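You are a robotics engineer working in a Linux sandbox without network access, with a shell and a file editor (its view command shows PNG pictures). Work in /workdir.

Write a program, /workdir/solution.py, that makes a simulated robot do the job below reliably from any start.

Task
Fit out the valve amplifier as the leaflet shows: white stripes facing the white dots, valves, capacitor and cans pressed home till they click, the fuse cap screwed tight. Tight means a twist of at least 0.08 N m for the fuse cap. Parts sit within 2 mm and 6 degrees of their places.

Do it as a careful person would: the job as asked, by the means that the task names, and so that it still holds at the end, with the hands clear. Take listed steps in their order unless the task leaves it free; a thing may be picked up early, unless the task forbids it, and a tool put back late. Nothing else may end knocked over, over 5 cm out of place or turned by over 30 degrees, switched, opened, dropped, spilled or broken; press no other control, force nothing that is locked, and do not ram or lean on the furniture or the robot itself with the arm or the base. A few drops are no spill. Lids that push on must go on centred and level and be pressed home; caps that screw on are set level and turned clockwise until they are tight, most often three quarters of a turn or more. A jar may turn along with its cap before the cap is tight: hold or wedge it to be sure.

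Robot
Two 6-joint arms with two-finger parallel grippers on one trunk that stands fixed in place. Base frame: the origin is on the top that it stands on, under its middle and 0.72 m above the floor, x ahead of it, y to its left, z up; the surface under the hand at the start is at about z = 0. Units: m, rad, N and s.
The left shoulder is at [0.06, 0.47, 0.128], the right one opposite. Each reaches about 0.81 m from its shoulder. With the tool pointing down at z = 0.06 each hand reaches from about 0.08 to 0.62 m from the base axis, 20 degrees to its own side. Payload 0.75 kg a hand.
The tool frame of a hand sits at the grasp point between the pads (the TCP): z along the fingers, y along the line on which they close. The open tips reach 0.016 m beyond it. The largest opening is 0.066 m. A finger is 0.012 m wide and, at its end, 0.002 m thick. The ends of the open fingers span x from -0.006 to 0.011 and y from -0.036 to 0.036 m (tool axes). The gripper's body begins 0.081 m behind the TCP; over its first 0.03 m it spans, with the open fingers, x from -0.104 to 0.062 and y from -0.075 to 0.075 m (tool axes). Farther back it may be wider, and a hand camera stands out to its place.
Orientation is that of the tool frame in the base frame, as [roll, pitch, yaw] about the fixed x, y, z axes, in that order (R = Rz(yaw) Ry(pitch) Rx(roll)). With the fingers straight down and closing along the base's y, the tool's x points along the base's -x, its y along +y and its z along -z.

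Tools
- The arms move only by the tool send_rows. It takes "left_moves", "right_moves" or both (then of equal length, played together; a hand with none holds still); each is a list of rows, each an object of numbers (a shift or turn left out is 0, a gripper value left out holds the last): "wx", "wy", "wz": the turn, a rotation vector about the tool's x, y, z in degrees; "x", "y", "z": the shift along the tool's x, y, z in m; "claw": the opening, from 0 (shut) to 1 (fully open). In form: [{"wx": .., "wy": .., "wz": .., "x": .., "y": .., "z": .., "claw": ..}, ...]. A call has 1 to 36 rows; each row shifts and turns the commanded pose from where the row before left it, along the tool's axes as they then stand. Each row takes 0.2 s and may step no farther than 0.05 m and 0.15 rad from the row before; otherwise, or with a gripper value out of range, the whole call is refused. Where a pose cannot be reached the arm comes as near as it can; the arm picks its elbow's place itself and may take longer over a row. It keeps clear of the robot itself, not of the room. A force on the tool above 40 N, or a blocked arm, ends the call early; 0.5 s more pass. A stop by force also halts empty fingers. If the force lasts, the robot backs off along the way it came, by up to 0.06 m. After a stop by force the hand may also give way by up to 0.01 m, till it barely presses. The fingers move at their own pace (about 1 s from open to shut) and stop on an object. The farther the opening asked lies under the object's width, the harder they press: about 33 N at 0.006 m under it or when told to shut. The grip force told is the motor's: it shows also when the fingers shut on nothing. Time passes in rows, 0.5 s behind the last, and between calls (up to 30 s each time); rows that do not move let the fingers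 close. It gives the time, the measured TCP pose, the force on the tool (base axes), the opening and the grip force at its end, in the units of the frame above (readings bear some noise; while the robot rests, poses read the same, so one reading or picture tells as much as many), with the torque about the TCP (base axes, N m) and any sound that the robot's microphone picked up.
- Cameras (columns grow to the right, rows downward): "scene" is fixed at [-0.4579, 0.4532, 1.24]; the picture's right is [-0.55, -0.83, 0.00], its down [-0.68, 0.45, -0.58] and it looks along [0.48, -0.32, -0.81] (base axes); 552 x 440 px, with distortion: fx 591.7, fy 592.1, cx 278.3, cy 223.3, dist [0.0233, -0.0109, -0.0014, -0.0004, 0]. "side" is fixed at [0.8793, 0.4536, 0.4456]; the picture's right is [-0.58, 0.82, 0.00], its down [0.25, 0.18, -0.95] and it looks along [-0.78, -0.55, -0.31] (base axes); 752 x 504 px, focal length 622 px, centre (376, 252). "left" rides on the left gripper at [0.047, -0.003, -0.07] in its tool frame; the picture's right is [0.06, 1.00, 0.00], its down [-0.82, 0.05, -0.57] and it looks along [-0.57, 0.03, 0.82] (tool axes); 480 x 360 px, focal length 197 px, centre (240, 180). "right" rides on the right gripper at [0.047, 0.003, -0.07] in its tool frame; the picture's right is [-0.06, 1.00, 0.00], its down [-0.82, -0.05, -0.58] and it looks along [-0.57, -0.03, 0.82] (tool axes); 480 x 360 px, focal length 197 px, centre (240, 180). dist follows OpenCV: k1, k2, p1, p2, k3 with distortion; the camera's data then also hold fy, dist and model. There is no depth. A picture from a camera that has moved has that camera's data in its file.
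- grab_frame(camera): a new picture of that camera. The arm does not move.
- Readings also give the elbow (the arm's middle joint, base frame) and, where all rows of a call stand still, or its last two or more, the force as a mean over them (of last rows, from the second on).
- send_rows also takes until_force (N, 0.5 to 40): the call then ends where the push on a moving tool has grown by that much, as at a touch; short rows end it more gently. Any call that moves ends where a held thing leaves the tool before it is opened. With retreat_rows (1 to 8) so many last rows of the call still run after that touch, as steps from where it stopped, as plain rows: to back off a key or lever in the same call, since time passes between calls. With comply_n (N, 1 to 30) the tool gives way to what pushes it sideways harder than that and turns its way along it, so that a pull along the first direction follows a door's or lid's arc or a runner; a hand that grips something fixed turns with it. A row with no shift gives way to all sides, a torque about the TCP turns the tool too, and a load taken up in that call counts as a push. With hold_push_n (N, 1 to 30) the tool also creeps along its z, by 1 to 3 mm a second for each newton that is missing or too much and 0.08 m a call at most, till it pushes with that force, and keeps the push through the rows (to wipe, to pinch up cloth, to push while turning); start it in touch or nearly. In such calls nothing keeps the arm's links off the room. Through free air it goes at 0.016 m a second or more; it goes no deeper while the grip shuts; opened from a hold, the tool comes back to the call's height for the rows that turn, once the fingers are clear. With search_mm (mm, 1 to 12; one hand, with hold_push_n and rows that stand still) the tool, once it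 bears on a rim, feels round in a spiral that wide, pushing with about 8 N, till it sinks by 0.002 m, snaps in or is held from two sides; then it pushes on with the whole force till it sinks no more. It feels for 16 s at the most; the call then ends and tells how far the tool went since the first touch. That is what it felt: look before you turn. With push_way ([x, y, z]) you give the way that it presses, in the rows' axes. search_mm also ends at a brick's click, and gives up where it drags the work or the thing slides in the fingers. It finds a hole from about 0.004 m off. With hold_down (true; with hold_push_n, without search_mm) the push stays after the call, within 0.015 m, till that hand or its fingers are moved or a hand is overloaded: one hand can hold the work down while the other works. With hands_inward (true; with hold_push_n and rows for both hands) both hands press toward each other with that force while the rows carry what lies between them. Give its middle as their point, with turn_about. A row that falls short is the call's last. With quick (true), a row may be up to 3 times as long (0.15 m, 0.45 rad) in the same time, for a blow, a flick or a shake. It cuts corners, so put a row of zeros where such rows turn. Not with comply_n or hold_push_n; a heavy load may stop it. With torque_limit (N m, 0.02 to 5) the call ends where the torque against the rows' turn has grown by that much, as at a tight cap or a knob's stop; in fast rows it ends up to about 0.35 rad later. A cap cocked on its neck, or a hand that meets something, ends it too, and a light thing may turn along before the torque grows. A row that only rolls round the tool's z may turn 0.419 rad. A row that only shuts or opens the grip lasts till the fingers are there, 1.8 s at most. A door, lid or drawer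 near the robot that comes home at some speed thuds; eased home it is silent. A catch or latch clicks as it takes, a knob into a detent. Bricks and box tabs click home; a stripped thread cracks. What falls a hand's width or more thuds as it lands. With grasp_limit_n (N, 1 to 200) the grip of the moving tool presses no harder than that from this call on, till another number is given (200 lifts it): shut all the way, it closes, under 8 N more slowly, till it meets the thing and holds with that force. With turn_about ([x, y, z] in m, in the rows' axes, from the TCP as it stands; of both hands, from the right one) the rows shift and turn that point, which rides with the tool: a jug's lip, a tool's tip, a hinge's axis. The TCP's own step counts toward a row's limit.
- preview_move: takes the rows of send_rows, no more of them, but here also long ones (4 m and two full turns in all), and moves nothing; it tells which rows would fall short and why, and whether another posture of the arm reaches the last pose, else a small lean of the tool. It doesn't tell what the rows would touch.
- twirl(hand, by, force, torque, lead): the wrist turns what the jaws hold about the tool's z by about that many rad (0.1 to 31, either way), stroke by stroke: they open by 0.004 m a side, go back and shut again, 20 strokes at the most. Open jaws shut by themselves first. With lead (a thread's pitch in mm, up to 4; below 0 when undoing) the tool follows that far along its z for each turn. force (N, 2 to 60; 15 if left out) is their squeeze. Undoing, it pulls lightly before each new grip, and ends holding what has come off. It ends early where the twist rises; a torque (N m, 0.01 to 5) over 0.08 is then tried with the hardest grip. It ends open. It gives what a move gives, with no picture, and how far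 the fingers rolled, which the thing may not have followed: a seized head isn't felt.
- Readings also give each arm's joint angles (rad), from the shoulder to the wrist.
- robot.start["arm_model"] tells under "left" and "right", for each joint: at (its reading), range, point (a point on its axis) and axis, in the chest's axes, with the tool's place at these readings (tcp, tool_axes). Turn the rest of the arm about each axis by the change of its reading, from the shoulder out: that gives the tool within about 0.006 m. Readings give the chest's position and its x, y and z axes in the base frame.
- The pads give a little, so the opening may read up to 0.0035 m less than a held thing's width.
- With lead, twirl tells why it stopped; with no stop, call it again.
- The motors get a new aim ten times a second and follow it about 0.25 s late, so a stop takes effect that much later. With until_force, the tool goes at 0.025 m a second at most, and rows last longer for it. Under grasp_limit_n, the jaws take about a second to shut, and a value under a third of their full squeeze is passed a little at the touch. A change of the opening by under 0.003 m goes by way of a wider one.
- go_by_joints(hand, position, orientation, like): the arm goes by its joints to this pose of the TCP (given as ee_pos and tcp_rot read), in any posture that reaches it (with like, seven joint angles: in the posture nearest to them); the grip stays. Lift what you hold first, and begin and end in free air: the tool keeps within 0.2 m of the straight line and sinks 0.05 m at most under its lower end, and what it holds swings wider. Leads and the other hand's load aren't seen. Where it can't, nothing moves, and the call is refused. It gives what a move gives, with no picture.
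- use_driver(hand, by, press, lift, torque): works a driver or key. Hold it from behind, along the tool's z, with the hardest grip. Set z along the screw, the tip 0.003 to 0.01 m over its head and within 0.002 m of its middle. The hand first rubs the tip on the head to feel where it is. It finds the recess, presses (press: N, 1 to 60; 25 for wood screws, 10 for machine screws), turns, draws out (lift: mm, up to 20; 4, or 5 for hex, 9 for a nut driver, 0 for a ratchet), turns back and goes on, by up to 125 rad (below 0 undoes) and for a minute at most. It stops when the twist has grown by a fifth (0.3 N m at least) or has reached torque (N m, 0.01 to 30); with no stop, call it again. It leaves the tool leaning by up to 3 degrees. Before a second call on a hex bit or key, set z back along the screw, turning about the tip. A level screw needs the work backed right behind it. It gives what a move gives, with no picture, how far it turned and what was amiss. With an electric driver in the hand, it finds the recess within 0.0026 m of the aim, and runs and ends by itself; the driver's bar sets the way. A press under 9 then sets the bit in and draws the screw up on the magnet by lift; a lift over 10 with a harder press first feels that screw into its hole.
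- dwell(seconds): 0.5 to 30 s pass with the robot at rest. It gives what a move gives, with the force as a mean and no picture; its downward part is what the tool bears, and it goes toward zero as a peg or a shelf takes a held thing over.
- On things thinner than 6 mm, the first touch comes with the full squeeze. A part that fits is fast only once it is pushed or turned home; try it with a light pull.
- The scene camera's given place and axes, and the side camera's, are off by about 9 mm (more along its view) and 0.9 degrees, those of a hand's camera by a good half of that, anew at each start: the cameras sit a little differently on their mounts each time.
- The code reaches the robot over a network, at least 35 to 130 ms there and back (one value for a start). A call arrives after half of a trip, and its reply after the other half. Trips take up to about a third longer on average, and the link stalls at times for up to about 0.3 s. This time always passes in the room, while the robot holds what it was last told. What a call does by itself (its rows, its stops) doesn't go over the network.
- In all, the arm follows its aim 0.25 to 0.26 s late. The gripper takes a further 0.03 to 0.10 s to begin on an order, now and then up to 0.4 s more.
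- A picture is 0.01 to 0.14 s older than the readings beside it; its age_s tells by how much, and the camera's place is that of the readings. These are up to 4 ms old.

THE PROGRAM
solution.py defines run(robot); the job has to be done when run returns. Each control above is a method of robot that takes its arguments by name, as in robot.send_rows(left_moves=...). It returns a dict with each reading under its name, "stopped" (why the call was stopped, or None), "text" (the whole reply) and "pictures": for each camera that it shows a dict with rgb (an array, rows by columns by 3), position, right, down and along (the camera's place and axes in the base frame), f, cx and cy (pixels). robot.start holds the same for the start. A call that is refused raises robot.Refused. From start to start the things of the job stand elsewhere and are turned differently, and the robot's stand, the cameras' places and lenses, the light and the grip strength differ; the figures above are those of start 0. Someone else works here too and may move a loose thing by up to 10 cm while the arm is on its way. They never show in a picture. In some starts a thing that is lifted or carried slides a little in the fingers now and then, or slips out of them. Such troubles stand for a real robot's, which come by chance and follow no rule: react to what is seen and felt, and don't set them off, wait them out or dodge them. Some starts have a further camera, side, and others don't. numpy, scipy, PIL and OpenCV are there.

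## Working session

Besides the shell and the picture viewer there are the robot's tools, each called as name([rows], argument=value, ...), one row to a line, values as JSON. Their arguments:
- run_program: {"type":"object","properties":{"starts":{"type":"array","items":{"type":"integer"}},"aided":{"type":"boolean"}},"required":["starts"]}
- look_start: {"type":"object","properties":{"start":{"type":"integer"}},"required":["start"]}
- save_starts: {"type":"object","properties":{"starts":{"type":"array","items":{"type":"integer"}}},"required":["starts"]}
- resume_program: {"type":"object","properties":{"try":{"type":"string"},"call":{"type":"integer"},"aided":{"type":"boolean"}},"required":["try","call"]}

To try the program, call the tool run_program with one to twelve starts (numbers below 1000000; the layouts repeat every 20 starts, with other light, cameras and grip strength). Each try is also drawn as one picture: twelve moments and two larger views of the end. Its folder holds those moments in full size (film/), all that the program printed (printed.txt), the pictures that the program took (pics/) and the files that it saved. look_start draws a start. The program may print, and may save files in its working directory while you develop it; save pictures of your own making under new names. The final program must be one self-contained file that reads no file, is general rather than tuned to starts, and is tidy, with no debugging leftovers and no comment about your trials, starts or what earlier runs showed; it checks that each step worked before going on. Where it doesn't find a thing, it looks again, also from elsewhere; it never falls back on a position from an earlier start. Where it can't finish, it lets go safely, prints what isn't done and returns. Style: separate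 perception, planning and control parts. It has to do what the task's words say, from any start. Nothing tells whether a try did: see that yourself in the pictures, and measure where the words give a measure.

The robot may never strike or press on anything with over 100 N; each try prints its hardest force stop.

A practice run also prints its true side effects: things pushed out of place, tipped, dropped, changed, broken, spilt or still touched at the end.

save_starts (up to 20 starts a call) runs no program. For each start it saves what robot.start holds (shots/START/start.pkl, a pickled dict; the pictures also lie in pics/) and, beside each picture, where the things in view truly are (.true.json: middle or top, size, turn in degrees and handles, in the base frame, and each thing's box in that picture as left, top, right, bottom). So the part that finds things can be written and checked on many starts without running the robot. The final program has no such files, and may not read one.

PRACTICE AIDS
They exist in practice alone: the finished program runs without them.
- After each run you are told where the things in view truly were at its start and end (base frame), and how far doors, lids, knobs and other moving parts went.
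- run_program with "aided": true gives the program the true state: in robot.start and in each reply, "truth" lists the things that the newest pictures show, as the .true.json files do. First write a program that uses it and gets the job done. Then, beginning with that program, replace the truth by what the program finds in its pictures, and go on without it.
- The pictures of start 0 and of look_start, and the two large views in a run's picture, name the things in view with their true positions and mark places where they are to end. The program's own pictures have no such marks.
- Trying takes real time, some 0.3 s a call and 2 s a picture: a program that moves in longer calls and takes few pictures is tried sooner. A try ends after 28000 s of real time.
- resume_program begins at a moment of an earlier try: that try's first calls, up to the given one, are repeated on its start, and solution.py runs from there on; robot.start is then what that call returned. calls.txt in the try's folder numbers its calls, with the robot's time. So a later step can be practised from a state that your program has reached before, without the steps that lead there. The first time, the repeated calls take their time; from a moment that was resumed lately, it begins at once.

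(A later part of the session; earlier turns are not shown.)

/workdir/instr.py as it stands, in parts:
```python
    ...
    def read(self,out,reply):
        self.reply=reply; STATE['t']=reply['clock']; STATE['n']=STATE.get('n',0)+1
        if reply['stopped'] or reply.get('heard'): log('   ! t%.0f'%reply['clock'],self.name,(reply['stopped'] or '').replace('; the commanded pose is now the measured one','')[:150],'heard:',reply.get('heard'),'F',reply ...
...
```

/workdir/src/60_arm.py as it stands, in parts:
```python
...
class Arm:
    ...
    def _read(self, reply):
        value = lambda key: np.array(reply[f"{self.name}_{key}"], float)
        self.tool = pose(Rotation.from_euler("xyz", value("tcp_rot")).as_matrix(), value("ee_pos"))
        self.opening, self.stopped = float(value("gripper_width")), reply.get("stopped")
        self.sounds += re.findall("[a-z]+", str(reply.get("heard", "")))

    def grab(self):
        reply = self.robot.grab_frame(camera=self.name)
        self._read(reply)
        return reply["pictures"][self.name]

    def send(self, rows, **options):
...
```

```bash
cd /workdir && cat src/40_scene.py; cat build.sh instr.py tail.py dbg.py
```

```text
# ---------------------------------------------------------------------------
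# Perception: what lies where, as each hand sees it.
# ---------------------------------------------------------------------------

class Fixture:
    """The chassis or a board, with the parts that stand on it or near it."""

    def __init__(self, name, shape, top, kit=()):
        self.name, self.shape, self.top = name, shape, top * MM
        self.pose = None  # where a camera last saw it
        self.moves = 0    # how often it was missed there
        self.parts = []
        for kind, foot in kit:
            Part(kind, self, foot)

    def shown(self):
        return [(self.shape, np.eye(4))] + [(p.kind.shape, p.place) for p in self.parts if not p.lost]

    def gap(self, point):
        """How far a point of its own frame lies outside its footprint."""
        return norm(np.maximum(abs(point[:2]) - abs(self.shape.points[:, :2]).max(0), 0))


class Part:
    """A loose part; place is its pose on its host, which is a fixture or a hand's eye."""

    def __init__(self, kind, board, foot):
        self.kind, self.host, self.home = kind, None, (board, foot)
        self.stripe_seen = False  # whether place has been turned to the stripe
        self.put(board, shift(*np.array(foot) * MM))

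    def put(self, host, place, lost=False):
        if self.host is not None:
            self.host.parts.remove(self)
        host.parts.append(self)
        self.host, self.place, self.lost = host, place, lost
        self.seat, self.fast = None, False  # the leaflet's seat that it is in, and whether it is home there


def visible_edges(shown, others, eye):
    """Edges of the shown (shape, pose) pairs that none of these or of the others hides from the eye."""
    points, tangents, owners = [], [], []
    for k, (shape, where) in enumerate(shown):
        p, t = shape.outline(apply(inverse(where), eye))
        points.append(apply(where, p))
        tangents.append(t @ where[:3, :3].T)
        owners.append(np.full(len(p), k))
    points, tangents, owners = np.vstack(points), np.vstack(tangents), np.concatenate(owners)
    seen = np.ones(len(points), bool)
    for k, (shape, where) in enumerate(shown + others):
        back = inverse(where)
        seen &= (owners == k) | ~shape.hides(apply(back, points), apply(back, eye), 0.3 * MM)
    return points[seen], tangents[seen]


def fit_shapes(view, shown, others, guess, covariance, starts=3):
    """Fits the frame that carries the shown shapes. guess and others are given in the readings' frame."""
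    to_camera = inverse(view.camera)
    others = [(shape, to_camera @ where) for shape, where in others]

    def edges(where):
        back = inverse(where)
        return visible_edges(shown, [(shape, back @ other) for shape, other in others], back[:3, 3])

    fit = Fitter([(view.picture, edges)], to_camera @ guess, covariance).fit(starts)
    fit.pose = view.camera @ fit.pose
    fit.covariance = np.linalg.solve(np.eye(6) + covariance @ fit.information, covariance)
    return fit


def search_plane(view, shown, plane, extent, step, turns=(0.0,), keep=4):
    """The likeliest distinct poses of the shown shapes, slid by up to extent along a plane and turned."""
    picture, to_camera = view.picture, inverse(view.camera) @ plane
    eye = inverse(to_camera)[:3, 3]
    grid = lambda ticks: np.array([(x, y, 0.0) for x in ticks for y in ticks])
    offsets, tiles = grid((np.arange(16) - 7.5) * step), int(np.ceil(extent / (16 * step) - 0.5))
    blur = 2 + step * picture.focal[0] / norm(eye)
    found = []
    for centre in grid(np.arange(-tiles, tiles + 1) * 16 * step):
        points, tangents = visible_edges(shown, [], eye - centre)
        n = 1 + len(points) // 130
        for angle in turns:
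            where = to_camera @ flat(*centre[:2], angle)
            seen = apply(where, points[::n])
            normals = picture.normals(seen, tangents[::n] @ where[:3, :3].T)
            seen = seen + (offsets @ to_camera[:3, :3].T)[:, None]
            pixels = picture.project(seen)
            merit = ((picture.closeness(pixels, normals, blur) - 0.25) * picture.shows(pixels)).mean(1)
            found.append((merit.max(), *(centre + offsets[merit.argmax()])[:2], angle))
    best = []
    for _, x, y, angle in sorted(found, reverse=True):
        if len(best) < keep and all(np.hypot(x - a, y - b) > 5 * step for a, b, _ in best):
            best.append((x, y, angle))
    return [plane @ flat(*place) for place in best]


def find_stripe(view, where, others):
    """By how much a valve's stripe is turned from its frame's -y, and how plainly its two edges show."""
    angles = np.arange(-180, 180) * DEG
    outward = np.c_[np.sin(angles), -np.cos(angles), 0 * angles]
    rings = (15.8, 30.5), (16.5, 30.5), (17, 29), (17, 26), (17, 23)  # over the base's rim and down its wall
    points = apply(where, [(outward * r + (0, 0, z)) * MM for r, z in rings])
    pixels = view.picture.project(apply(inverse(view.camera), points))
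    eye = view.camera[:3, 3]
    towards = apply(inverse(where), eye) * (1, 1, 0)
    seen = (outward @ towards > 18 * MM + 0.1 * norm(towards)) & view.picture.shows(pixels).all(0)
    for shape, other in others:
        seen &= ~shape.hides(apply(inverse(other), points[2]), apply(inverse(other), eye))
    around = lambda values, low, high: np.mean([np.roll(values, -k) for k in range(low, high + 1)], 0)
    white = np.log(view.picture.colours(pixels).min(2) + 15).mean(0)
    step = around(white, 1, 5) - around(white, -5, -1)
    up, down = np.maximum(np.roll(step, 12), 0), np.maximum(-np.roll(step, -12), 0)
    contrast = np.sqrt(up * down) * (around(seen, -17, 17) == 1)
    k = contrast.argmax()
    weight = np.maximum(np.roll(up + down, 6 - k)[:13] - 0.6 * (up + down)[k], 1e-9)
    return angles[k] + weight @ np.arange(-6, 7) * DEG / weight.sum(), contrast[k]


class View:
    """A picture of a hand camera and the tool pose read with it."""

    def __init__(self, picture, tool, mount):
        self.picture, self.tool, self.camera = picture, tool, tool @ mount


class Track:
    """A fixture's pose in the frame of one arm's readings.

    The readings are off by an error that changes slowly with the posture. The track takes that
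    error in, and grows less sure of it as the arm moves.
    """

    def __init__(self, where, covariance, tool, moves):
        self.pose, self.covariance, self.tool, self.moves = where, covariance, tool, moves

    def covariance_at(self, tool):
        step = to_twist(inverse(self.tool) @ tool)
        way, angle = norm(step[:3]), norm(step[3:])
        drift = spread(0.5 * MM + 0.02 * way + 0.003 * angle, 0.2 * DEG + 0.06 * way + 0.01 * angle)
        lever = adjoint(inverse(self.pose) @ tool)
        return self.covariance + lever @ drift @ lever.T


class Eye:
    """A hand camera: how it is mounted, where it sees the fixtures, and what the hand holds."""

    def __init__(self, arm, first_picture, fixtures):
        self.arm, self.fixtures = arm, fixtures
        self.tracks, self.parts = {}, []
        self.given_mount = inverse(arm.tool) @ Picture(first_picture).given_pose
        self.mount = self.given_mount

    def calibrate(self, shots):
        """Finds the camera's true place from the fingers' outlines in (picture data, opening) pairs."""
        lever = adjoint(self.given_mount)
        covariance = lever @ spread(4.5 * MM, 0.4 * DEG) @ lever.T
        views = []
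        for data, opening in shots:
            floor = int(0.4 * np.median(data["rgb"][20:120]))  # blanks the edges within the dark fingers
            shape = fingers_shape(opening)
            views.append((Picture(dict(data, rgb=np.maximum(data["rgb"], floor))),
                          lambda where, shape=shape: (shape.points, shape.tangents)))
        fit = Fitter(views, inverse(self.given_mount), covariance).fit(6)
        self.mount = inverse(fit.pose)
        return fit.support

    def view(self, data, tool, opening):
        picture = Picture(data)
        mask = np.zeros(picture.blocked.shape, np.uint8)
        for side in 1, -1:
            near, far, near_end, far_end = picture.project(apply(inverse(self.mount), finger_corners(opening, side) * MM))
            outline = [near, far, far + 8 * (far_end - far), near + 12 * (near_end - near)]
            cv2.fillPoly(mask, [np.array(outline, np.int32)], 1)
        picture.blocked = cv2.dilate(mask, np.ones((7, 7) if opening > 10 * MM else (1, 1))) > 0
        return View(picture, tool, self.mount)

    def look(self):
        return self.view(self.arm.grab(), self.arm.tool, self.arm.opening)

    def knows(self, fixture):
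        return fixture in self.tracks and self.tracks[fixture].moves == fixture.moves

    def layout(self):
        """The fixtures' poses: from this camera where it is up to date, else as last seen by either."""
        return {f: self.tracks[f].pose if self.knows(f) else f.pose for f in self.fixtures if f.pose is not None}

    def where(self, thing):
        """The pose of a part or a seat in the frame of this arm's readings."""
        return (self.arm.tool if thing.host is self else self.layout()[thing.host]) @ thing.place

    def solids(self, without):
        """Shapes and poses of all known things but those named."""
        layout = self.layout()
        parts = [p for host in [self, *layout] for p in host.parts if not p.lost and p not in without]
        return ([(f.shape, where) for f, where in layout.items() if f not in without]
                + [(p.kind.shape, self.where(p)) for p in parts])

    def ground(self, point):
        """The fixture nearest to a point, and the place under the point on that fixture or the table."""
        local = {f: apply(inverse(where), point) for f, where in self.layout().items()}
        host = min(local, key=lambda f: f.gap(local[f]))
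        return host, shift(*local[host][:2], 0 if host.gap(local[host]) else host.top)

    def _fit_fixture(self, fixture, view, guess, covariance):
        return fit_shapes(view, fixture.shown(), self.solids([fixture, *fixture.parts]), guess, covariance)

    def _fit_part(self, part, view, guess, covariance):
        return fit_shapes(view, [(part.kind.shape, np.eye(4))], self.solids([part]), guess, covariance)

    def _track(self, fixture, view, fit):
        self.tracks[fixture] = Track(fit.pose, fit.covariance, view.tool, fixture.moves)
        fixture.pose = fit.pose

    def find(self, fixture, view):
        """Searches the table under the hand for a fixture that roughly faces the robot."""
        plane = flat(*view.tool[:2, 3], -90 * DEG)
        guesses = search_plane(view, fixture.shown(), plane, 0.15, 4 * MM, np.arange(-42, 43, 3) * DEG, keep=4)
        covariance = spread([7 * MM, 7 * MM, 10 * MM], [3 * DEG, 3 * DEG, 2 * DEG])
        fit = max((self._fit_fixture(fixture, view, guess, covariance) for guess in guesses),
                  key=lambda fit: (fit.support - 0.3) * fit.count)
        found = fit.support > 0.52 and fit.count > 300
        if found:
            self._track(fixture, view, fit)
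        return found

    def follow(self, fixture, view):
        """Brings a fixture's track up to date if it is in view; False if it isn't where it was."""
        track = self.tracks[fixture]
        fit = self._fit_fixture(fixture, view, track.pose, track.covariance_at(view.tool))
        if fit.count >= 80:
            if fit.support < 0.42:
                fixture.moves += 1
                return False
            self._track(fixture, view, fit)
        return True

    def spot(self, part, view):
        """Searches the table, the boards and the deck for a lost part; False if it stands nowhere in view."""
        layout, kind = self.layout(), part.kind
        table = layout[part.host] @ shift(*apply(inverse(layout[part.host]), view.tool[:3, 3])[:2])
        taken = [(self.where(p)[:2, 3], p.kind.radius) for f in layout for p in f.parts if not p.lost]
        found = []
        for level in BOARD / 2, DECK:
            for guess in search_plane(view, [(kind.shape, np.eye(4))], table @ shift(z=level * MM), 0.16, 2.5 * MM, keep=10):
                host, place = self.ground(guess[:3, 3])
                fit = self._fit_part(part, view, layout[host] @ place, spread([4 * MM, 4 * MM, 0], 0))
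                if fit.count > 15 and all(norm(fit.pose[:2, 3] - at) > 0.8 * (radius + kind.radius) for at, radius in taken):
                    found.append(((fit.support - 0.45) * fit.count, host, inverse(layout[host]) @ fit.pose))
        merit, host, place = max(found, key=lambda candidate: candidate[0], default=(0, None, None))
        if merit > 0:
            part.put(host, place)
            part.stripe_seen = False
        return merit > 0

    def _refine(self, part, fit, support):
        if fit.support > support:
            part.place = part.place @ inverse(self.where(part)) @ fit.pose
        return fit.support > support

    def check_standing(self, part, view):
        """Refines the place of a standing part; False if it isn't there."""
        lever = adjoint(inverse(part.place))
        drift = np.diag(lever @ self.tracks[part.host].covariance_at(view.tool) @ lever.T)[:3] ** 0.5
        covariance = spread(np.maximum(drift - 1 * MM, 0) + (1.5 * MM, 1.5 * MM, 0), 0)
        return self._refine(part, self._fit_part(part, view, self.where(part), covariance), 0.38)

    def check_held(self, part, view):
        """Measures how a part sits between the pads, in whose plane it can slide and swing."""
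        where = self.where(part)
        lever = adjoint(inverse(where) @ view.tool @ shift(z=FINGERTIP - 5 * MM))
        fits = []
        for play in 1, 4:
            covariance = spread([play * 1.2 * MM, 0.5 * MM, play * 1.5 * MM], [0.7 * DEG, play * 2 * DEG, 0])
            fits.append(self._fit_part(part, view, where, lever @ covariance @ lever.T))
            if fits[0].support > 0.65:
                break
        return self._refine(part, max(fits, key=lambda fit: fit.support), 0.45)

    def check_stripe(self, part, view):
        """Turns a valve's frame to its stripe if this view shows it plainly."""
        angle, contrast = find_stripe(view, self.where(part), self.solids([part]))
        if contrast > 0.19:
            part.place = part.place @ turn(z=angle)
            part.stripe_seen = True
#!/bin/bash
cd /workdir; cat src/*.py > core.py; cat core.py dbg.py > dcore.py; cat dcore.py "$@" > solution.py
LOG=[]; STATE={'t':0,'things':[]}; OUT=[]
def log(*a): OUT.append(' '.join(str(x) for x in a))
def note_truth(truth):
    known=STATE['things']
    for name in set(t['name'] for t in truth):
        new=[t for t in truth if t['name']==name]; old=[t for t in known if t['name']==name]
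        if STATE.get('first',True): known+=new; continue
        pairs=sorted([(np.linalg.norm(np.array(a['centre'])-b['centre']),i,j) for i,a in enumerate(new) for j,b in enumerate(old)])
        ui,uj=set(),set()
        for d,i,j in pairs:
            if i in ui or j in uj: continue
            ui.add(i); uj.add(j); a,b=new[i],old[j]
            if d>0.0025 or abs(a['tilt']-b['tilt'])>1 or abs(wrap((a['yaw']-b['yaw'])*DEG))>2.5*DEG:
                log('        T',name,a['centre'],'yaw',a['yaw'],'tilt',a['tilt'],'(%.0f mm)'%(d*1e3)); b.update(a)
        known+=[a for i,a in enumerate(new) if i not in ui]
    STATE['first']=False
def instrument(robot):
    if robot.start.get('truth'): note_truth(robot.start['truth'])
    def wrap_(cls,name,after):
        f=getattr(cls,name)
        def g(self,*a,**k):
            out=f(self,*a,**k); after(self,out,*a,**k); return out
        setattr(cls,name,g)
    def before(cls,name,fn):
        if not hasattr(cls,name): return
        f=getattr(cls,name)
        def g(self,*a,**k):
            fn(self,*a,**k); return f(self,*a,**k)
        setattr(cls,name,g)
    def read(self,out,reply):
        self.reply=reply; STATE['t']=reply['clock']; STATE['n']=STATE.get('n',0)+1
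        if reply['stopped'] or reply.get('heard'): log('   ! t%.0f'%reply['clock'],self.name,(reply['stopped'] or '').replace('; the commanded pose is now the measured one','')[:150],'heard:',reply.get('heard'),'F',reply[self.name+'_wrist_force'],'Tz',reply[self.name+'_torque'][2],'w %.1f'%(self.opening*1e3),'p',reply[self.name+'_ee_pos'])
    wrap_(Arm,'_read',read)
    grab=robot.grab_frame
    def grab2(camera):
        r=grab(camera=camera)
        if r.get('truth'): note_truth(r['truth'])
        STATE['truth']=r.get('truth'); return r
    robot.grab_frame=grab2
    def grabbed(self,out): STATE['d']=out; STATE['k']=len(LOG); LOG.append(dict(h=self.name,d=dict(out,rgb=cv2.imencode('.png',out['rgb'])[1]),r={k:v for k,v in self.reply.items() if k not in('pictures','text')},mount=[h.eye.mount for h in STATE['hands'] if h.arm is self][0],tag=STATE.get('tag'),kind=None,truth=STATE['truth']))
    wrap_(Arm,'grab',grabbed)
    wrap_(Eye,'calibrate',lambda s,o,*a: log('calib %.2f'%o,show(inverse(s.given_mount)@s.mount)))
    def ff(s,f,F,v,g,c):
        log('  [%d] t%.0f %s %.2f/%d %s'%(STATE['k'],STATE['t'],F.name,f.support,f.count,show(inverse(g)@f.pose)))
        if f.support>LOG[-1].get('support',0): LOG[-1].update(track=f.pose,F=F.name,parts=[(p.kind.name,p.place) for p in F.parts],support=f.support)
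    wrap_(Eye,'_fit_fixture',ff)
    def fp(s,f,p,v,g,c):
        log('      %s %s %.2f/%d %s'%(p.kind.name,'held' if p.host is s else 'stands',f.support,f.count,show(inverse(g)@f.pose))); LOG[-1].update(kind=p.kind.name,part=f.pose,held=p.host is s,psupport=f.support)
    wrap_(Eye,'_fit_part',fp)
    fs=globals()['find_stripe']
    def fs2(*a):
        o=fs(*a); log('      stripe %.1f (%.2f)'%(o[0]/DEG,o[1])); return o
    globals()['find_stripe']=fs2
    for n in ('pick','carry','insert','screw','let_go','search','refasten','recover'):
        before(Hand,n,lambda s,p=None,*a,n=n,**k: (STATE.update(tag=n),log('== t%.0f'%STATE['t'],s.arm.name,n,getattr(p,'label',None) or p and p.kind.name),STATE.update(seat=p) if n=='carry' else 0))
    def sk(tag):
        def f(s,*a):
            for hand in STATE['hands']:
                if s in (hand.arm,hand) and hand.load: log('      foot',tag,'t%.0f'%STATE['t'],show(hand.offset(STATE['seat'])))
        return f
    before(Arm,'seek',sk('>seek')); wrap_(Arm,'seek',sk('seek>')); before(Arm,'press',sk('>press')); wrap_(Arm,'press',sk('press>'))
    wrap_(Hand,'insert',sk('end'))
    wrap_(Job,'__init__',lambda s,o,*a: STATE.update(hands=s.hands,job=s))
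    init=Trouble.__init__
    def ti(self,*a): init(self,*a); log('TROUBLE t%.0f'%STATE['t'],a[0])
    Trouble.__init__=ti
def dump(robot):
    pickle.dump((robot.start,LOG),open('log.pkl','wb')); open('log.txt','w').write('\n'.join(OUT)+'\n')
plain_run=run
def run(robot):
    instrument(robot)
    try: plain_run(robot)
    finally:
        robot.grab_frame(camera='scene'); dump(robot)
# ---- development helpers -------------------------------------------------
import pickle, time
np.set_printoptions(suppress=True)
def show(m):
    v=to_twist(m); return 'mm %s deg %s'%(np.round(v[:3]*1e3,1),np.round(np.degrees(v[3:]),1))
def overlay(view,things,scale=2,gamma=0.7,hide=()):
    pic=view.picture
    im=((pic.rgb[...,::-1]/255.)**gamma*255).astype(np.uint8); im=cv2.resize(im,None,fx=scale,fy=scale,interpolation=cv2.INTER_CUBIC)
    if things:
        P,_=visible_edges(list(things),list(hide),view.camera[:3,3]); q=apply(inverse(view.camera),P); q=q[q[:,2]>0.005]; u=pic.project(q); u=u[pic.shows(u)]
        for p in u: cv2.circle(im,tuple(np.round((p+.5)*scale-.5).astype(int).tolist()),1 if scale>2 else 0,(0,255,0),-1)
    return im[::-1,::-1].copy()
def truth_pose(truth,name):
    t=[t for t in truth if name in t['name']][0]; return flat(t['centre'][0],t['centre'][1],np.radians(t['yaw']))
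def down(x,y,z,yaw=0,pitch=0):
    return shift(x,y,z)@turn(z=yaw*DEG)@turn(y=pitch*DEG)@turn(y=np.pi)
```

```bash
cd /workdir && cat src/10_geometry.py src/20_shapes.py src/25_models.py
```

```text
import contextlib
import re

import cv2
import numpy as np
from scipy.spatial.transform import Rotation

MM = 1e-3
DEG = np.pi / 180


# ---------------------------------------------------------------------------
# Geometry: poses are 4x4 matrices, twists are [shift, rotation vector].
# ---------------------------------------------------------------------------

def pose(rot=np.eye(3), pos=(0, 0, 0)):
    m = np.eye(4)
    m[:3, :3], m[:3, 3] = rot, pos
    return m


def shift(x=0.0, y=0.0, z=0.0):
    return pose(pos=(x, y, z))


def turn(x=0.0, y=0.0, z=0.0):
    return pose(cv2.Rodrigues(np.array([x, y, z], float))[0])


def flat(x, y, yaw):
    return shift(x, y) @ turn(z=yaw)


def inverse(m):
    return pose(m[:3, :3].T, -m[:3, :3].T @ m[:3, 3])


def from_twist(v):
    return shift(*v[:3]) @ turn(*v[3:])


def to_twist(m):
    return np.r_[m[:3, 3], Rotation.from_matrix(m[:3, :3]).as_rotvec()]


def apply(m, points):
    return np.asarray(points, float) @ m[:3, :3].T + m[:3, 3]


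def adjoint(m):
    """Maps a small twist given in the frame m to the frame that m is given in."""
    rot = m[:3, :3]
    return np.block([[rot, np.cross(m[:3, 3], rot.T).T], [np.zeros((3, 3)), rot]])


def from_axes(axes, pos):
    u, _, vt = np.linalg.svd(np.array(axes, float).T)
    return pose(u @ vt, pos)


def heading(m):
    return np.arctan2(m[1, 0], m[0, 0])


def wrap(angle):
    return (angle + np.pi) % (2 * np.pi) - np.pi


def norm(v, axis=-1):
    return np.linalg.norm(v, axis=axis)


def spread(shifts, turns):
    """Covariance of a twist from its standard deviations."""
    return np.diag(np.r_[np.broadcast_to(shifts, 3), np.broadcast_to(turns, 3)] ** 2)


# ---------------------------------------------------------------------------
# Shapes: the edges that a thing shows and the solids with which it hides others.
# ---------------------------------------------------------------------------

class Shape:
    """Edge and solid model of a rigid thing; all sizes are given in millimetres."""

    def __init__(self):
        self.points, self.tangents = np.zeros((0, 3)), np.zeros((0, 3))
        self.walls, self.tubes, self.boxes = [], [], []

    def _add(self, points, tangents):
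        self.points = np.vstack([self.points, points * MM])
        self.tangents = np.vstack([self.tangents, tangents])
        return self

    def line(self, a, b, step=5.0):
        a, b = np.array(a, float), np.array(b, float)
        n = int(np.ceil(norm(b - a) / step))
        t = (np.arange(n)[:, None] + 0.5) / n
        return self._add(a + t * (b - a), np.tile((b - a) / norm(b - a), (n, 1)))

    def circle(self, z, r, at=(0, 0)):
        n = int(10 + 1.5 * r)
        a = (np.arange(n) + 0.5) * 2 * np.pi / n
        c, s = np.cos(a), np.sin(a)
        return self._add(np.c_[at[0] + r * c, at[1] + r * s, np.full(n, z)], np.c_[-s, c, 0 * a])

    def rectangle(self, z, half_x, half_y):
        corners = [(-half_x, -half_y, z), (half_x, -half_y, z), (half_x, half_y, z), (-half_x, half_y, z)]
        for a, b in zip(corners, corners[1:] + corners[:1]):
            self.line(a, b)
        return self

    def wall(self, profile, at=(0, 0), step=2.5):
        """A turned surface, [(z, radius), ...]; its outline depends on where it is seen from."""
        for (z0, r0), (z1, r1) in zip(profile, profile[1:]):
            n = int(np.ceil(np.hypot(z1 - z0, r1 - r0) / step))
            for t in (np.arange(n) + 0.5) / n:
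                self.walls.append((at[0] * MM, at[1] * MM, (z0 + t * (z1 - z0)) * MM, (r0 + t * (r1 - r0)) * MM,
                                   (r1 - r0) / (z1 - z0)))
        return self

    def solid(self, z0, z1, outer, inner=0.0, at=(0, 0)):
        self.tubes.append(np.array([*at, z0, z1, outer, inner]) * MM)
        return self

    def box(self, low, high):
        self.boxes.append(np.array([low, high]) * MM)
        return self

    def tube(self, z0, z1, outer, inner=0.0, at=(0, 0)):
        for r in (outer, inner) if inner else (outer,):
            self.circle(z0, r, at).circle(z1, r, at)
        return self.wall([(z0, outer), (z1, outer)], at, 4.0).solid(z0, z1, outer, inner, at)

    def outline(self, eye):
        """Points and tangents of the edges that face a viewer at eye."""
        points, tangents = [self.points], [self.tangents]
        if self.walls:
            x, y, z, r, slope = np.array(self.walls).T
            reach = (r + slope * (eye[2] - z)) / np.hypot(eye[0] - x, eye[1] - y)
            for side in (-1, 1):
                a = np.arctan2(eye[1] - y, eye[0] - x) + side * np.arccos(np.clip(reach, -1, 1))
                c, s, seen = np.cos(a), np.sin(a), abs(reach) < 0.98
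                points.append(np.c_[x + r * c, y + r * s, z][seen])
                tangents.append(np.c_[slope * c, slope * s, np.ones(len(z))][seen])
        points, tangents = np.vstack(points), np.vstack(tangents)
        seen = ~self.hides(points, eye)
        return points[seen], tangents[seen]

    def hides(self, points, eye, margin=-0.05 * MM):
        """Which of the points lie behind this shape's solids, grown by margin."""
        ray = eye - points
        ray[abs(ray) < 1e-9] = 1e-9
        hidden = np.zeros(len(points), bool)
        for x, y, z0, z1, outer, inner in self.tubes:
            t = np.sort(np.clip((np.array([z0 - margin, z1 + margin])[:, None] - points[:, 2]) / ray[:, 2], 0, 1), 0)
            a, b = points[:, :2] - (x, y) + t[:, :, None] * ray[:, :2]
            along = np.clip(-(a * (b - a)).sum(1) / (((b - a) ** 2).sum(1) + 1e-14), 0, 1)
            hidden |= ((t[1] > t[0]) & (norm(a + along[:, None] * (b - a)) < outer + margin)
                       & (np.maximum(norm(a), norm(b)) > inner - margin))
        for low, high in self.boxes:
            t = np.sort([(low - margin - points) / ray, (high + margin - points) / ray], 0)
            hidden |= np.minimum(t[1].min(1), 1) > np.maximum(t[0].max(1), 0)
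        return hidden

    def top_near(self, points, reach):
        """Height of the tallest solid within reach of the points, as seen from above."""
        flat_points = points[:, :2]
        tops = [z1 for x, y, _, z1, outer, _ in self.tubes if norm(flat_points - (x, y)).min() < outer + reach]
        tops += [high[2] for low, high in self.boxes
                 if norm(flat_points - np.clip(flat_points, low[:2], high[:2])).min() < reach]
        return max(tops, default=0.0)


# ---------------------------------------------------------------------------
# The kit, in millimetres. A fixture's frame lies on the table under its middle, x to the right
# and y away from the robot. A part's frame lies at its foot; a stripe faces its -y.
# ---------------------------------------------------------------------------

DECK = 56.0    # height of the chassis' top
BOARD = 9.0    # height of a board's top
OCTAL_SOCKETS = [(-56, 40), (0, 40), (56, 40)]
NOVAL_SOCKETS = [(0, -38), (56, -38), (112, -38)]
RING = (-64, -38)
FUSE_HOLDER = (-126, -38)


def chassis_shape():
    shape = Shape().rectangle(DECK, 158.5, 78.3).box((-158, -78, 0), (158, 78, DECK - 2))
    for at in OCTAL_SOCKETS:
        shape.tube(DECK, DECK + 12, 17.75, 11.3, at).circle(DECK, 4.1, (at[0], 16.2))
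    for at in NOVAL_SOCKETS:
        shape.tube(DECK, DECK + 10.2, 12.5, 7.4, at)
    shape.tube(DECK, DECK + 12.3, 21.2, 19.1, RING)
    shape.tube(DECK, DECK + 10.7, 11.9, 0, FUSE_HOLDER).tube(DECK + 10.7, DECK + 19.9, 6.8, 4.6, FUSE_HOLDER)
    return shape.box((-157, 9, DECK), (-95, 70, 116)).box((95, 9, DECK), (157, 70, 110))


def large_board_shape():
    shape = Shape().rectangle(BOARD, 84.5, 104.5)
    for at in (-40, 68), (40, 68), (-40, 0):
        shape.tube(BOARD, 21.5, 15.5, 11.3, at)
    return shape.tube(BOARD, 23.4, 8.9, 4.8, (40, -68))


def small_board_shape():
    shape = Shape().rectangle(BOARD, 74.5, 104.5)
    for y in -66, 0, 66:
        shape.tube(BOARD, 16.5, 12, 7.4, (-34, y))
    return shape


def valve_base_shape():
    return Shape().tube(11.7, 30.5, 16.5).solid(0, 11.7, 10)


def rectifier_shape():
    shape = valve_base_shape().solid(30.5, 84, 10).circle(84.3, 13.2)
    return shape.wall([(84.3, 13.2), (90, 12.3), (94, 8.5)]).solid(84.3, 88, 12.5).solid(88, 93, 9)


def output_shape():
    shape = valve_base_shape().solid(30.5, 78, 10).circle(78.3, 14.9)
    return shape.wall([(78.3, 15.3), (83, 13.8), (87, 11.5)]).solid(78.3, 82, 14).solid(82, 87, 11)


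def capacitor_shape():
    shape = Shape().tube(2, 56.7, 17.4).solid(0, 2, 17)
    return shape.circle(58.5, 13.9).circle(45, 17.5).circle(48.7, 17.5)


def preamp_shape():
    shape = Shape().circle(51.3, 8.5).circle(44, 10.1).solid(44, 48.5, 9.9).solid(48.5, 51, 8.3)
    return shape.wall([(10, 10.6), (44, 10.3), (48, 10)], step=4).solid(0, 44, 7)


def can_shape():
    shape = Shape().circle(63.4, 13.4).circle(63.4, 5.8).circle(0.5, 15.6)
    return shape.wall([(1, 15.5), (50, 15)], step=4).solid(0.5, 50, 14.9).solid(50, 63.3, 13.3)


class Kind:
    """A sort of part. The fingertips come down to the height grip, where it is width wide."""

    def __init__(self, name, shape, radius, height, grip, width, striped=False):
        self.name, self.shape, self.striped = name, shape, striped
        self.radius, self.height, self.grip, self.width = radius * MM, height * MM, grip * MM, width * MM


RECTIFIER = Kind("rectifier", rectifier_shape(), 19.5, 98, 58, 38, striped=True)
OUTPUT = Kind("output valve", output_shape(), 16.5, 91, 58, 30, striped=True)
CAPACITOR = Kind("capacitor", capacitor_shape(), 17.5, 58, 34, 35)
FUSE = Kind("fuse", Shape().tube(0, 32.3, 3), 3, 32, 23, 6)
CAP = Kind("fuse cap", Shape().tube(0, 26.3, 12.1), 12.5, 26, 13, 25)
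PREAMP = Kind("preamp valve", preamp_shape(), 10.5, 53, 28, 21)
CAN = Kind("can", can_shape(), 15.5, 63, 40, 31)

# What each board is packed with: kind and the place of its foot.
LARGE_BOARD_KIT = [(RECTIFIER, (-40, 68, 10)), (OUTPUT, (40, 68, 10)), (OUTPUT, (-40, 0, 10)),
                   (CAPACITOR, (40, 0, 9)), (FUSE, (40, -68, 9)), (CAP, (-40, -68, 9))]
SMALL_BOARD_KIT = [(kind, (x, y, z)) for kind, x, z in ((PREAMP, -34, 10), (CAN, 34, 9)) for y in (-66, 0, 66)]

FINGERTIP = 16 * MM  # how far the tips reach beyond the TCP
OPENING = 66 * MM


def finger_corners(opening, side):
    """Near and far corner of a fingertip and the ends of the edges that rise from them, in mm (tool axes)."""
    corners = np.array([(8.98, 0.25, 16.04), (-0.84, -0.1, 15.18), (14.43, 13.54, -12), (-19.09, 4.96, -35)])
    return (corners + (0, opening / MM / 2, 0)) * (1, side, 1)


def fingers_shape(opening):
    shape = Shape()
    for side in 1, -1:
        near, far, near_end, far_end = finger_corners(opening, side)
        shape.line(near, far, 0.7).line(near, near_end, 1.2).line(far, far_end, 1.8)
    return shape
```

```bash
cd /workdir && cat src/30_picture.py; cat sm.py lv.py
```

```text
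# ---------------------------------------------------------------------------
# Perception: fitting edge models to pictures.
# ---------------------------------------------------------------------------

class Picture:
    """A camera picture with its lens and its edges."""

    BINS = 8

    def __init__(self, data):
        self.rgb = np.asarray(data["rgb"])
        self.height, self.width = self.rgb.shape[:2]
        self.focal = np.array([data["f"], data.get("fy", data["f"])])
        self.centre = np.array([data["cx"], data["cy"]]) - 0.5
        self.dist = data.get("dist")
        self.given_pose = from_axes([data["right"], data["down"], data["along"]], data["position"])
        self.smooth = cv2.GaussianBlur(self.rgb.astype(np.float32), (0, 0), 0.7)
        self.blocked = np.zeros((self.height, self.width), bool)
        self.distances = self._edge_distances()

    def _edge_distances(self):
        """For each direction of edge, the distance from every pixel to the nearest such edge."""
        soft = cv2.GaussianBlur(self.smooth, (0, 0), 0.6)
        gain = 250 / (soft.mean(2, keepdims=True) + 15)
        dx, dy = (cv2.Sobel(soft, cv2.CV_32F, i, 1 - i) * gain for i in (1, 0))
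        best = (dx ** 2 + dy ** 2).argmax(2)[..., None]
        dx, dy = (np.take_along_axis(d, best, 2)[..., 0] for d in (dx, dy))
        edges = cv2.Canny(dx.astype(np.int16), dy.astype(np.int16), 50, 90, L2gradient=True) > 0
        direction = np.arctan2(dy, dx) * self.BINS / np.pi
        maps = []
        for k in range(self.BINS):
            near = abs((direction - k + self.BINS / 2) % self.BINS - self.BINS / 2) < 1
            maps.append(cv2.distanceTransform((~(edges & near)).astype(np.uint8), cv2.DIST_L2, 3))
        return np.array(maps)

    def project(self, points):
        p = points[..., :2] / np.maximum(points[..., 2:], 1e-3)
        if self.dist is not None:
            k1, k2, p1, p2, k3 = self.dist
            x, y, r2 = p[..., 0], p[..., 1], np.minimum((p ** 2).sum(-1), 1.5)
            g = 1 + r2 * (k1 + r2 * (k2 + r2 * k3))
            p = np.stack([x * g + 2 * p1 * x * y + p2 * (r2 + 2 * x * x),
                          y * g + 2 * p2 * x * y + p1 * (r2 + 2 * y * y)], -1)
        return p * self.focal + self.centre

    def index(self, pixels):
        return (np.clip(np.rint(pixels[..., 1]), 0, self.height - 1).astype(int),
                np.clip(np.rint(pixels[..., 0]), 0, self.width - 1).astype(int))

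    def shows(self, pixels):
        inside = ((pixels > 3) & (pixels < (self.width - 4, self.height - 4))).all(-1)
        return inside & ~self.blocked[self.index(pixels)]

    def colours(self, pixels):
        pixels = pixels.astype(np.float32)
        return cv2.remap(self.smooth, pixels[..., 0], pixels[..., 1], cv2.INTER_LINEAR,
                         borderMode=cv2.BORDER_REPLICATE)

    def normals(self, points, tangents):
        along = self.project(points + 1e-4 * tangents) - self.project(points)
        return along[..., ::-1] * (1, -1) / (norm(along)[..., None] + 1e-12)

    def closeness(self, pixels, normals, reach):
        """From 1 on an edge of the same direction down to 0 at reach pixels from one."""
        k = np.rint(np.arctan2(normals[..., 1], normals[..., 0]) * self.BINS / np.pi).astype(int) % self.BINS
        return np.maximum(1 - self.distances[(k, *self.index(pixels))] / reach, 0)

    def find_edges(self, pixels, normals, reach):
        """Offset along each normal to the likeliest edge, and that edge's weight (0: none)."""
        steps = np.arange(-reach - 1, reach + 1.01, 0.5)
        line = pixels[:, None] + steps[:, None] * normals[:, None]
        side = (normals[:, ::-1] * (-1, 1))[:, None]
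        profile = sum(self.colours(line + k * side) for k in (-1, 0, 1)) / 3
        slope = norm(profile[:, 2:] - profile[:, :-2])
        before, middle, after = slope[:, :-2], slope[:, 1:-1], slope[:, 2:]
        contrast = np.minimum(middle / (profile[:, 2:-2].mean(2) + 15), 0.25)
        steps = steps[2:-2]
        merit = ((middle >= before) & (middle > after)) * contrast * np.exp(-(steps / reach) ** 2)
        pick = np.arange(len(pixels)), merit.argmax(1)
        bend = np.minimum(before[pick] - 2 * middle[pick] + after[pick], -1e-6)
        offset = steps[pick[1]] + np.clip(0.25 * (before[pick] - after[pick]) / bend, -0.5, 0.5)
        return offset, (merit[pick] > 0) * (contrast[pick] > 0.05) * np.minimum(contrast[pick] / 0.2, 1)


class Fit:
    """Pose of a thing in a camera's frame, with what the picture alone says about its twist."""

    def __init__(self, where, information, support, count):
        self.pose, self.information, self.support, self.count = where, information, support, count


class Fitter:
    """Fits a pose to views: pairs of a picture and a function that gives the edges to be seen at a pose.

    The pose is that of the thing in the camera's frame; twists are in the thing's own frame.
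    """

    EDGE_NOISE = 1.0  # pixels; generous, as the errors of neighbouring points go together

    def __init__(self, views, guess, covariance):
        self.views, self.guess = views, guess
        values, vectors = np.linalg.eigh(covariance)
        self.basis = vectors * np.sqrt(np.maximum(values, 1e-14))

    def _pose(self, state):
        return self.guess @ from_twist(self.basis @ state)

    def _edges(self, state):
        """For each view: the picture, pixels, normals and the pixels' derivatives by the twist."""
        where = self._pose(state)
        for picture, edges in self.views:
            points, tangents = edges(where)
            seen = apply(where, points)
            keep = (seen[:, 2] > 10 * MM) & picture.shows(picture.project(seen))
            if keep.any():
                points, seen = points[keep], seen[keep]
                pixels = picture.project(seen)
                moves = [np.tile(e, (len(points), 1)) for e in np.eye(3)] + [np.cross(e, points) for e in np.eye(3)]
                slopes = np.stack([picture.project(seen + 1e-5 * m @ where[:3, :3].T) - pixels for m in moves], -1)
                yield picture, pixels, picture.normals(seen, tangents[keep] @ where[:3, :3].T), slopes / 1e-5

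    def _search(self, keep):
        """A few distinct starting states, from a random search that narrows down."""
        views = [(picture, pixels[::n], normals[::n], slopes[::n] @ self.basis)
                 for picture, pixels, normals, slopes in self._edges(np.zeros(6))
                 for n in [1 + len(pixels) // 250]]
        if not views:
            return []
        slopes = np.concatenate([v[3] for v in views])
        gains, axes = np.linalg.eigh(np.einsum("nij,nik->jk", slopes, slopes) / len(slopes))
        gains = np.sqrt(np.maximum(gains, 1e-9))  # pixels moved by one standard deviation
        rng = np.random.default_rng(0)
        states = np.vstack([np.zeros(6), rng.normal(0, 1.3, (2500, 6)) * np.minimum(gains / 3, 1)])
        for reach in (10, 6, 4, 2.5):
            merit = sum(picture.closeness(pixels + (states @ (moves @ axes).reshape(-1, 6).T).reshape(len(states), -1, 2),
                                          normals, reach).sum(1) for picture, pixels, normals, moves in views)
            states = states[np.argsort(0.003 * (states ** 2).sum(1) - merit / len(slopes))]
            best = []
            while len(states) and len(best) < 12:
                best.append(states[0])
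                states = states[norm((states - states[0]) * gains) > 0.5 * reach]
            jitter = rng.normal(0, 1, (len(best), 100, 6)) * np.minimum(0.2 * reach / gains, 0.7)
            states = np.vstack([best, (np.array(best)[:, None] + jitter).reshape(-1, 6)])
        return [axes @ s for s in best[:keep]]

    def _refine(self, state):
        for reach in (3, 3, 2, 2, 1.5, 1.5):
            information, pull, found, count = np.zeros((6, 6)), np.zeros(6), 0.0, 0
            for picture, pixels, normals, slopes in self._edges(state):
                offset, weight = picture.find_edges(pixels, normals, reach)
                found += ((weight > 0) * np.exp(-(offset / 0.9) ** 2)).sum()
                count += len(pixels)
                weight = weight / (1 + (offset / (0.33 * reach)) ** 2) / self.EDGE_NOISE ** 2
                rows = np.einsum("ni,nij->nj", normals, slopes)
                information += rows.T @ (rows * weight[:, None])
                pull += rows.T @ (weight * offset)
            state = state + np.linalg.solve(self.basis.T @ information @ self.basis + np.eye(6),
                                            self.basis.T @ pull - state)
        return Fit(self._pose(state), information, found / max(count, 1), count), state

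    def fit(self, starts=3):
        results = [self._refine(s) for s in [np.zeros(6)] + (self._search(starts) if starts else [])]
        return max(results, key=lambda r: r[0].support - 0.003 * r[1] @ r[1])[0]

# summary of a run's log: worst supports, big corrections, troubles
import re,sys
for run in sys.argv[1:]:
    L=open(f'runs/{run}/log.txt').read().split('\n'); print('#####',run); head=None; shown=None
    for i,l in enumerate(L):
        if l.startswith('=='): head=l
        flag=l.startswith('TROUBLE') or ('!' in l[:5] and not ('heard: snap ' in l and 'it sank' in l) and 'torque grew' not in l)
        m=re.search(r'([\d.]+)/(\d+) mm \[(.*?)\] deg \[(.*?)\]',l)
        if m and head:
            s=float(m[1]); d=[abs(float(x)) for x in m[3].split()]; r=[abs(float(x)) for x in m[4].split()]
            if 'held' in l: flag=s<0.55 or max(d[0],d[2])>2.8 or d[1]>3.5 or max(r)>3.5
            elif 'stands' in l: flag=s<0.48 or max(d)>2 and "let_go" not in head
            else: flag=s<0.52 or max(d)>25 or max(r)>3
        m=re.search(r'stripe (\S+) \((\S+)\)',l)
        if m and head and 'pick' not in head: flag=abs(float(m[1]))>4 and float(m[2])>0.12
        m=re.search(r'  T (.*) \[.*tilt (\d+) \((\d+) mm',l)
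        if m: flag=int(m[2])>4 or (('board' in m[1] or 'chassis' in m[1] or 'leaflet' in m[1]) and int(m[3])>4) or (head is None or 'pick' in head) and int(m[3])>4
        if flag:
            if shown!=head: print(head); shown=head
            print(l[:190])
# view logged pictures with overlays: python3 lv.py RUN k1 k2 ... [-s scale] [-c cols] [--crop l t r b]
import sys,argparse
from dcore import *
ap=argparse.ArgumentParser(); ap.add_argument('run'); ap.add_argument('ks',type=int,nargs='+'); ap.add_argument('-s',type=float,default=1); ap.add_argument('-c',type=int,default=3); ap.add_argument('--crop',type=int,nargs=4); ap.add_argument('-n',action='store_true'); ap.add_argument('-o',default='v/a.png')
def load(run):
    start,LOG=pickle.load(open(f'runs/{run}/log.pkl','rb'))
    for e in LOG:
        if e['d']['rgb'].ndim<3: e['d']['rgb']=cv2.imdecode(e['d']['rgb'],1)
    return start,LOG
KINDS={k.name:k for k in (RECTIFIER,OUTPUT,CAPACITOR,FUSE,CAP,PREAMP,CAN)}
SHAPES={'chassis':chassis_shape(),'large board':large_board_shape(),'small board':small_board_shape()}
def tool_of(e):
    h=e['h']; return pose(Rotation.from_euler('xyz',e['r'][h+'_tcp_rot']).as_matrix(),e['r'][h+'_ee_pos'])
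def view_of(e):
    eye=Eye.__new__(Eye); eye.mount=e['mount']; return eye.view(e['d'],tool_of(e),e['r'][e['h']+'_gripper_width'])
if __name__=='__main__':
    a=ap.parse_args(); start,LOG=load(a.run); ims=[]
    for k in a.ks:
        e=LOG[k]; v=view_of(e); things=[]
        if 'track' in e and not a.n: things=[(SHAPES[e['F']],e['track'])]
        if e.get('kind') and not a.n: things.append((KINDS[e['kind']].shape,e['part']))
        im=overlay(v,things,scale=3)
        if a.crop: l,t,r,b=[3*x for x in a.crop]; im=im[t:b,l:r]
        im=cv2.resize(im,None,fx=a.s/3,fy=a.s/3,interpolation=cv2.INTER_AREA); cv2.putText(im,str(k),(3,14),0,0.5,(0,255,255),1); ims.append(im)
    while len(ims)%a.c and len(ims)>a.c: ims.append(ims[0]*0)
    cv2.imwrite(a.o,np.vstack([np.hstack(ims[i:i+a.c]) for i in range(0,len(ims),a.c)]))
```

```bash
cd /workdir && python3 - <<'E'
p='src/60_arm.py'; s=open(p).read()
s=s.replace('''        self.sounds += re.findall("[a-z]+", str(reply.get("heard", "")))

    def grab(self):
        reply = self.robot.grab_frame(camera=self.name)
        self._read(reply)
        return reply["pictures"][self.name]
''','''        self._listen(reply)

    def _listen(self, reply):
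        self.sounds += re.findall("[a-z]+", str(reply.get("heard") or ""))

    def grab(self):
        reply = self.robot.grab_frame(camera=self.name)
        self._listen(reply)
        return reply["pictures"][self.name]
''')
open(p,'w').write(s)
E
./build.sh instr.py tail.py; python3 -c "import solution"; grep -n "def grab" -A6 src_v1/*.py | head -20
```

```text
src_v1/40_scene.py:145:    def grab(self):
src_v1/40_scene.py-146-        return self.robot.grab_frame(camera=self.arm.name)["pictures"][self.arm.name]
src_v1/40_scene.py-147-
src_v1/40_scene.py-148-    def calibrate(self, shots):
src_v1/40_scene.py-149-        """Finds the camera's true place from the fingers' outlines in (picture data, opening) pairs."""
src_v1/40_scene.py-150-        lever = adjoint(self.given_mount)
src_v1/40_scene.py-151-        covariance = lever @ spread(4.5 * MM, 0.4 * DEG) @ lever.T
```

run_program(starts=[8], aided=true)

```text
start 8: the program ran to its end; ended at 763 s after 437 calls; force stops 0; side effects: none; picture: runs/016_start8/film.png
truly, at the start (base frame, m): amplifier chassis middle [0.193, 0.007, 0.058], turned -100.0 degrees; ceramic fuse middle [0.188, 0.256, 0.025], turned -95.0 degrees; rectifier valve middle [0.33, 0.325, 0.059], turned -55.0 degrees; output valve middle [0.323, 0.245, 0.056], turned -150.0 degrees; output valve middle [0.262, 0.33, 0.056], turned -70.0 degrees; smoothing capacitor middle [0.256, 0.251, 0.038], turned -95.0 degrees; fuse cap middle [0.194, 0.336, 0.022], turned -95.0 degrees; preamp valve middle [0.194, -0.236, 0.037], turned -90.0 degrees; preamp valve middle [0.26, -0.236, 0.037], turned -90.0 degrees; preamp valve middle [0.326, -0.236, 0.037], turned -90.0 degrees; screening can middle [0.194,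 -0.304, 0.041], turned -90.0 degrees; screening can middle [0.26, -0.304, 0.041], turned -90.0 degrees; screening can middle [0.326, -0.304, 0.041], turned -90.0 degrees; small valve board middle [0.26, -0.27, 0.009], turned -90.0 degrees; large valve board middle [0.259, 0.29, 0.012], turned -95.0 degrees; amplifier leaflet middle [0.483, -0.453, 0.133], turned -89.0 degrees
truly, at the end (base frame, m): amplifier chassis middle [0.193, 0.007, 0.058], turned -100.0 degrees; ceramic fuse middle [0.176, 0.137, 0.072], turned -100.0 degrees; rectifier valve middle [0.242, 0.056, 0.106], turned -100.0 degrees; output valve middle [0.232, 0.0, 0.103], turned -100.0 degrees; output valve middle [0.223, -0.055, 0.103], turned -100.0 degrees; smoothing capacitor middle [0.166, 0.077, 0.085], turned -97.0 degrees; fuse cap middle [0.177, 0.138, 0.08], turned -137.0 degrees; preamp valve middle [0.155, 0.014, 0.086], turned -100.0 degrees; preamp valve middle [0.146, -0.042, 0.086], turned -100.0 degrees; preamp valve middle [0.136, -0.097, 0.086], turned -99.0 degrees; screening can middle [0.155, 0.014, 0.088], turned -100.0 degrees; screening can middle [0.146, -0.042, 0.088], turned -100.0 degrees; screening can middle [0.136, -0.097, 0.088], turned -99.0 degrees; large valve board middle [0.258, 0.292, 0.012], turned -95.0 degrees; small valve board middle [0.258, -0.272, 0.009], turned -89.0 degrees; amplifier leaflet middle [0.483, -0.453, 0.133], turned -89.0 degrees
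Setback: the capacitor doesn't go in.
Setback: the left can doesn't go in.
The amplifier is fitted out.
```

```bash
cd /workdir && python3 sm.py 016_start8; grep -n "foot end" runs/016_start8/log.txt
```

```text
##### 016_start8
== t63 left pick rectifier
      rectifier stands 0.56/63 mm [-0.5  2.7  0. ] deg [-0. -0.  0.]
== t252 left insert capacitor
      capacitor held 0.73/92 mm [-0.5 -0.7  3. ] deg [-1.   1.1  0. ]
TROUBLE t283 the capacitor doesn't go in
== t622 right insert left can
   ! t647 right stopped in row 8 (right hand): it sank and bears again, or is held from two sides heard: None F [0.2, -3.1, -0.7] Tz -0.02 w 30.4 p [0.1532, 0.0195, 0.1121]
      can held 0.81/68 mm [ 0.5 -0.4  7.5] deg [-0.6 -0.8 -0. ]
TROUBLE t647 the left can doesn't go in
43:      foot end t104 mm [ 0.  -0.7  0.8] deg [-2.6 -0.2 -0.5]
70:      foot end t145 mm [ 0.2 -0.2  0. ] deg [-1.7 -0.1 -0.4]
95:      foot end t184 mm [2.1 1.6 0.3] deg [ 0.7 -1.3 -0.4]
122:      foot end t227 mm [-0.1 -0.  -0.4] deg [-1.   0.3 -0. ]
158:      foot end t305 mm [ 0.2 -0.   0.1] deg [-0.3 -0.  -0.3]
178:      foot end t340 mm [ 0.8 -0.8  0.6] deg [ 0.4 -0.2 -0. ]
203:      foot end t382 mm [ 1.2 -0.5  2.8] deg [ 0.1 -0.2 -0.5]
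244:      foot end t527 mm [-0.3  0.2  0.1] deg [-0.1 -0.1 -0.1]
268:      foot end t561 mm [-0.   0.1  0.3] deg [-0.1  0.2  0.1]
289:      foot end t599 mm [-0.  -0.2 -0. ] deg [-0.1  0.2  0.1]
332:      foot end t672 mm [-0.2 -0.1  0.1] deg [-0.1 -0.2  0. ]
356:      foot end t710 mm [-0.1 -0.2 -0. ] deg [-0.3 -0.1 -0.1]
380:      foot end t752 mm [-0.7  0.9 -0.3] deg [ 0.3 -0.   0.2]
```

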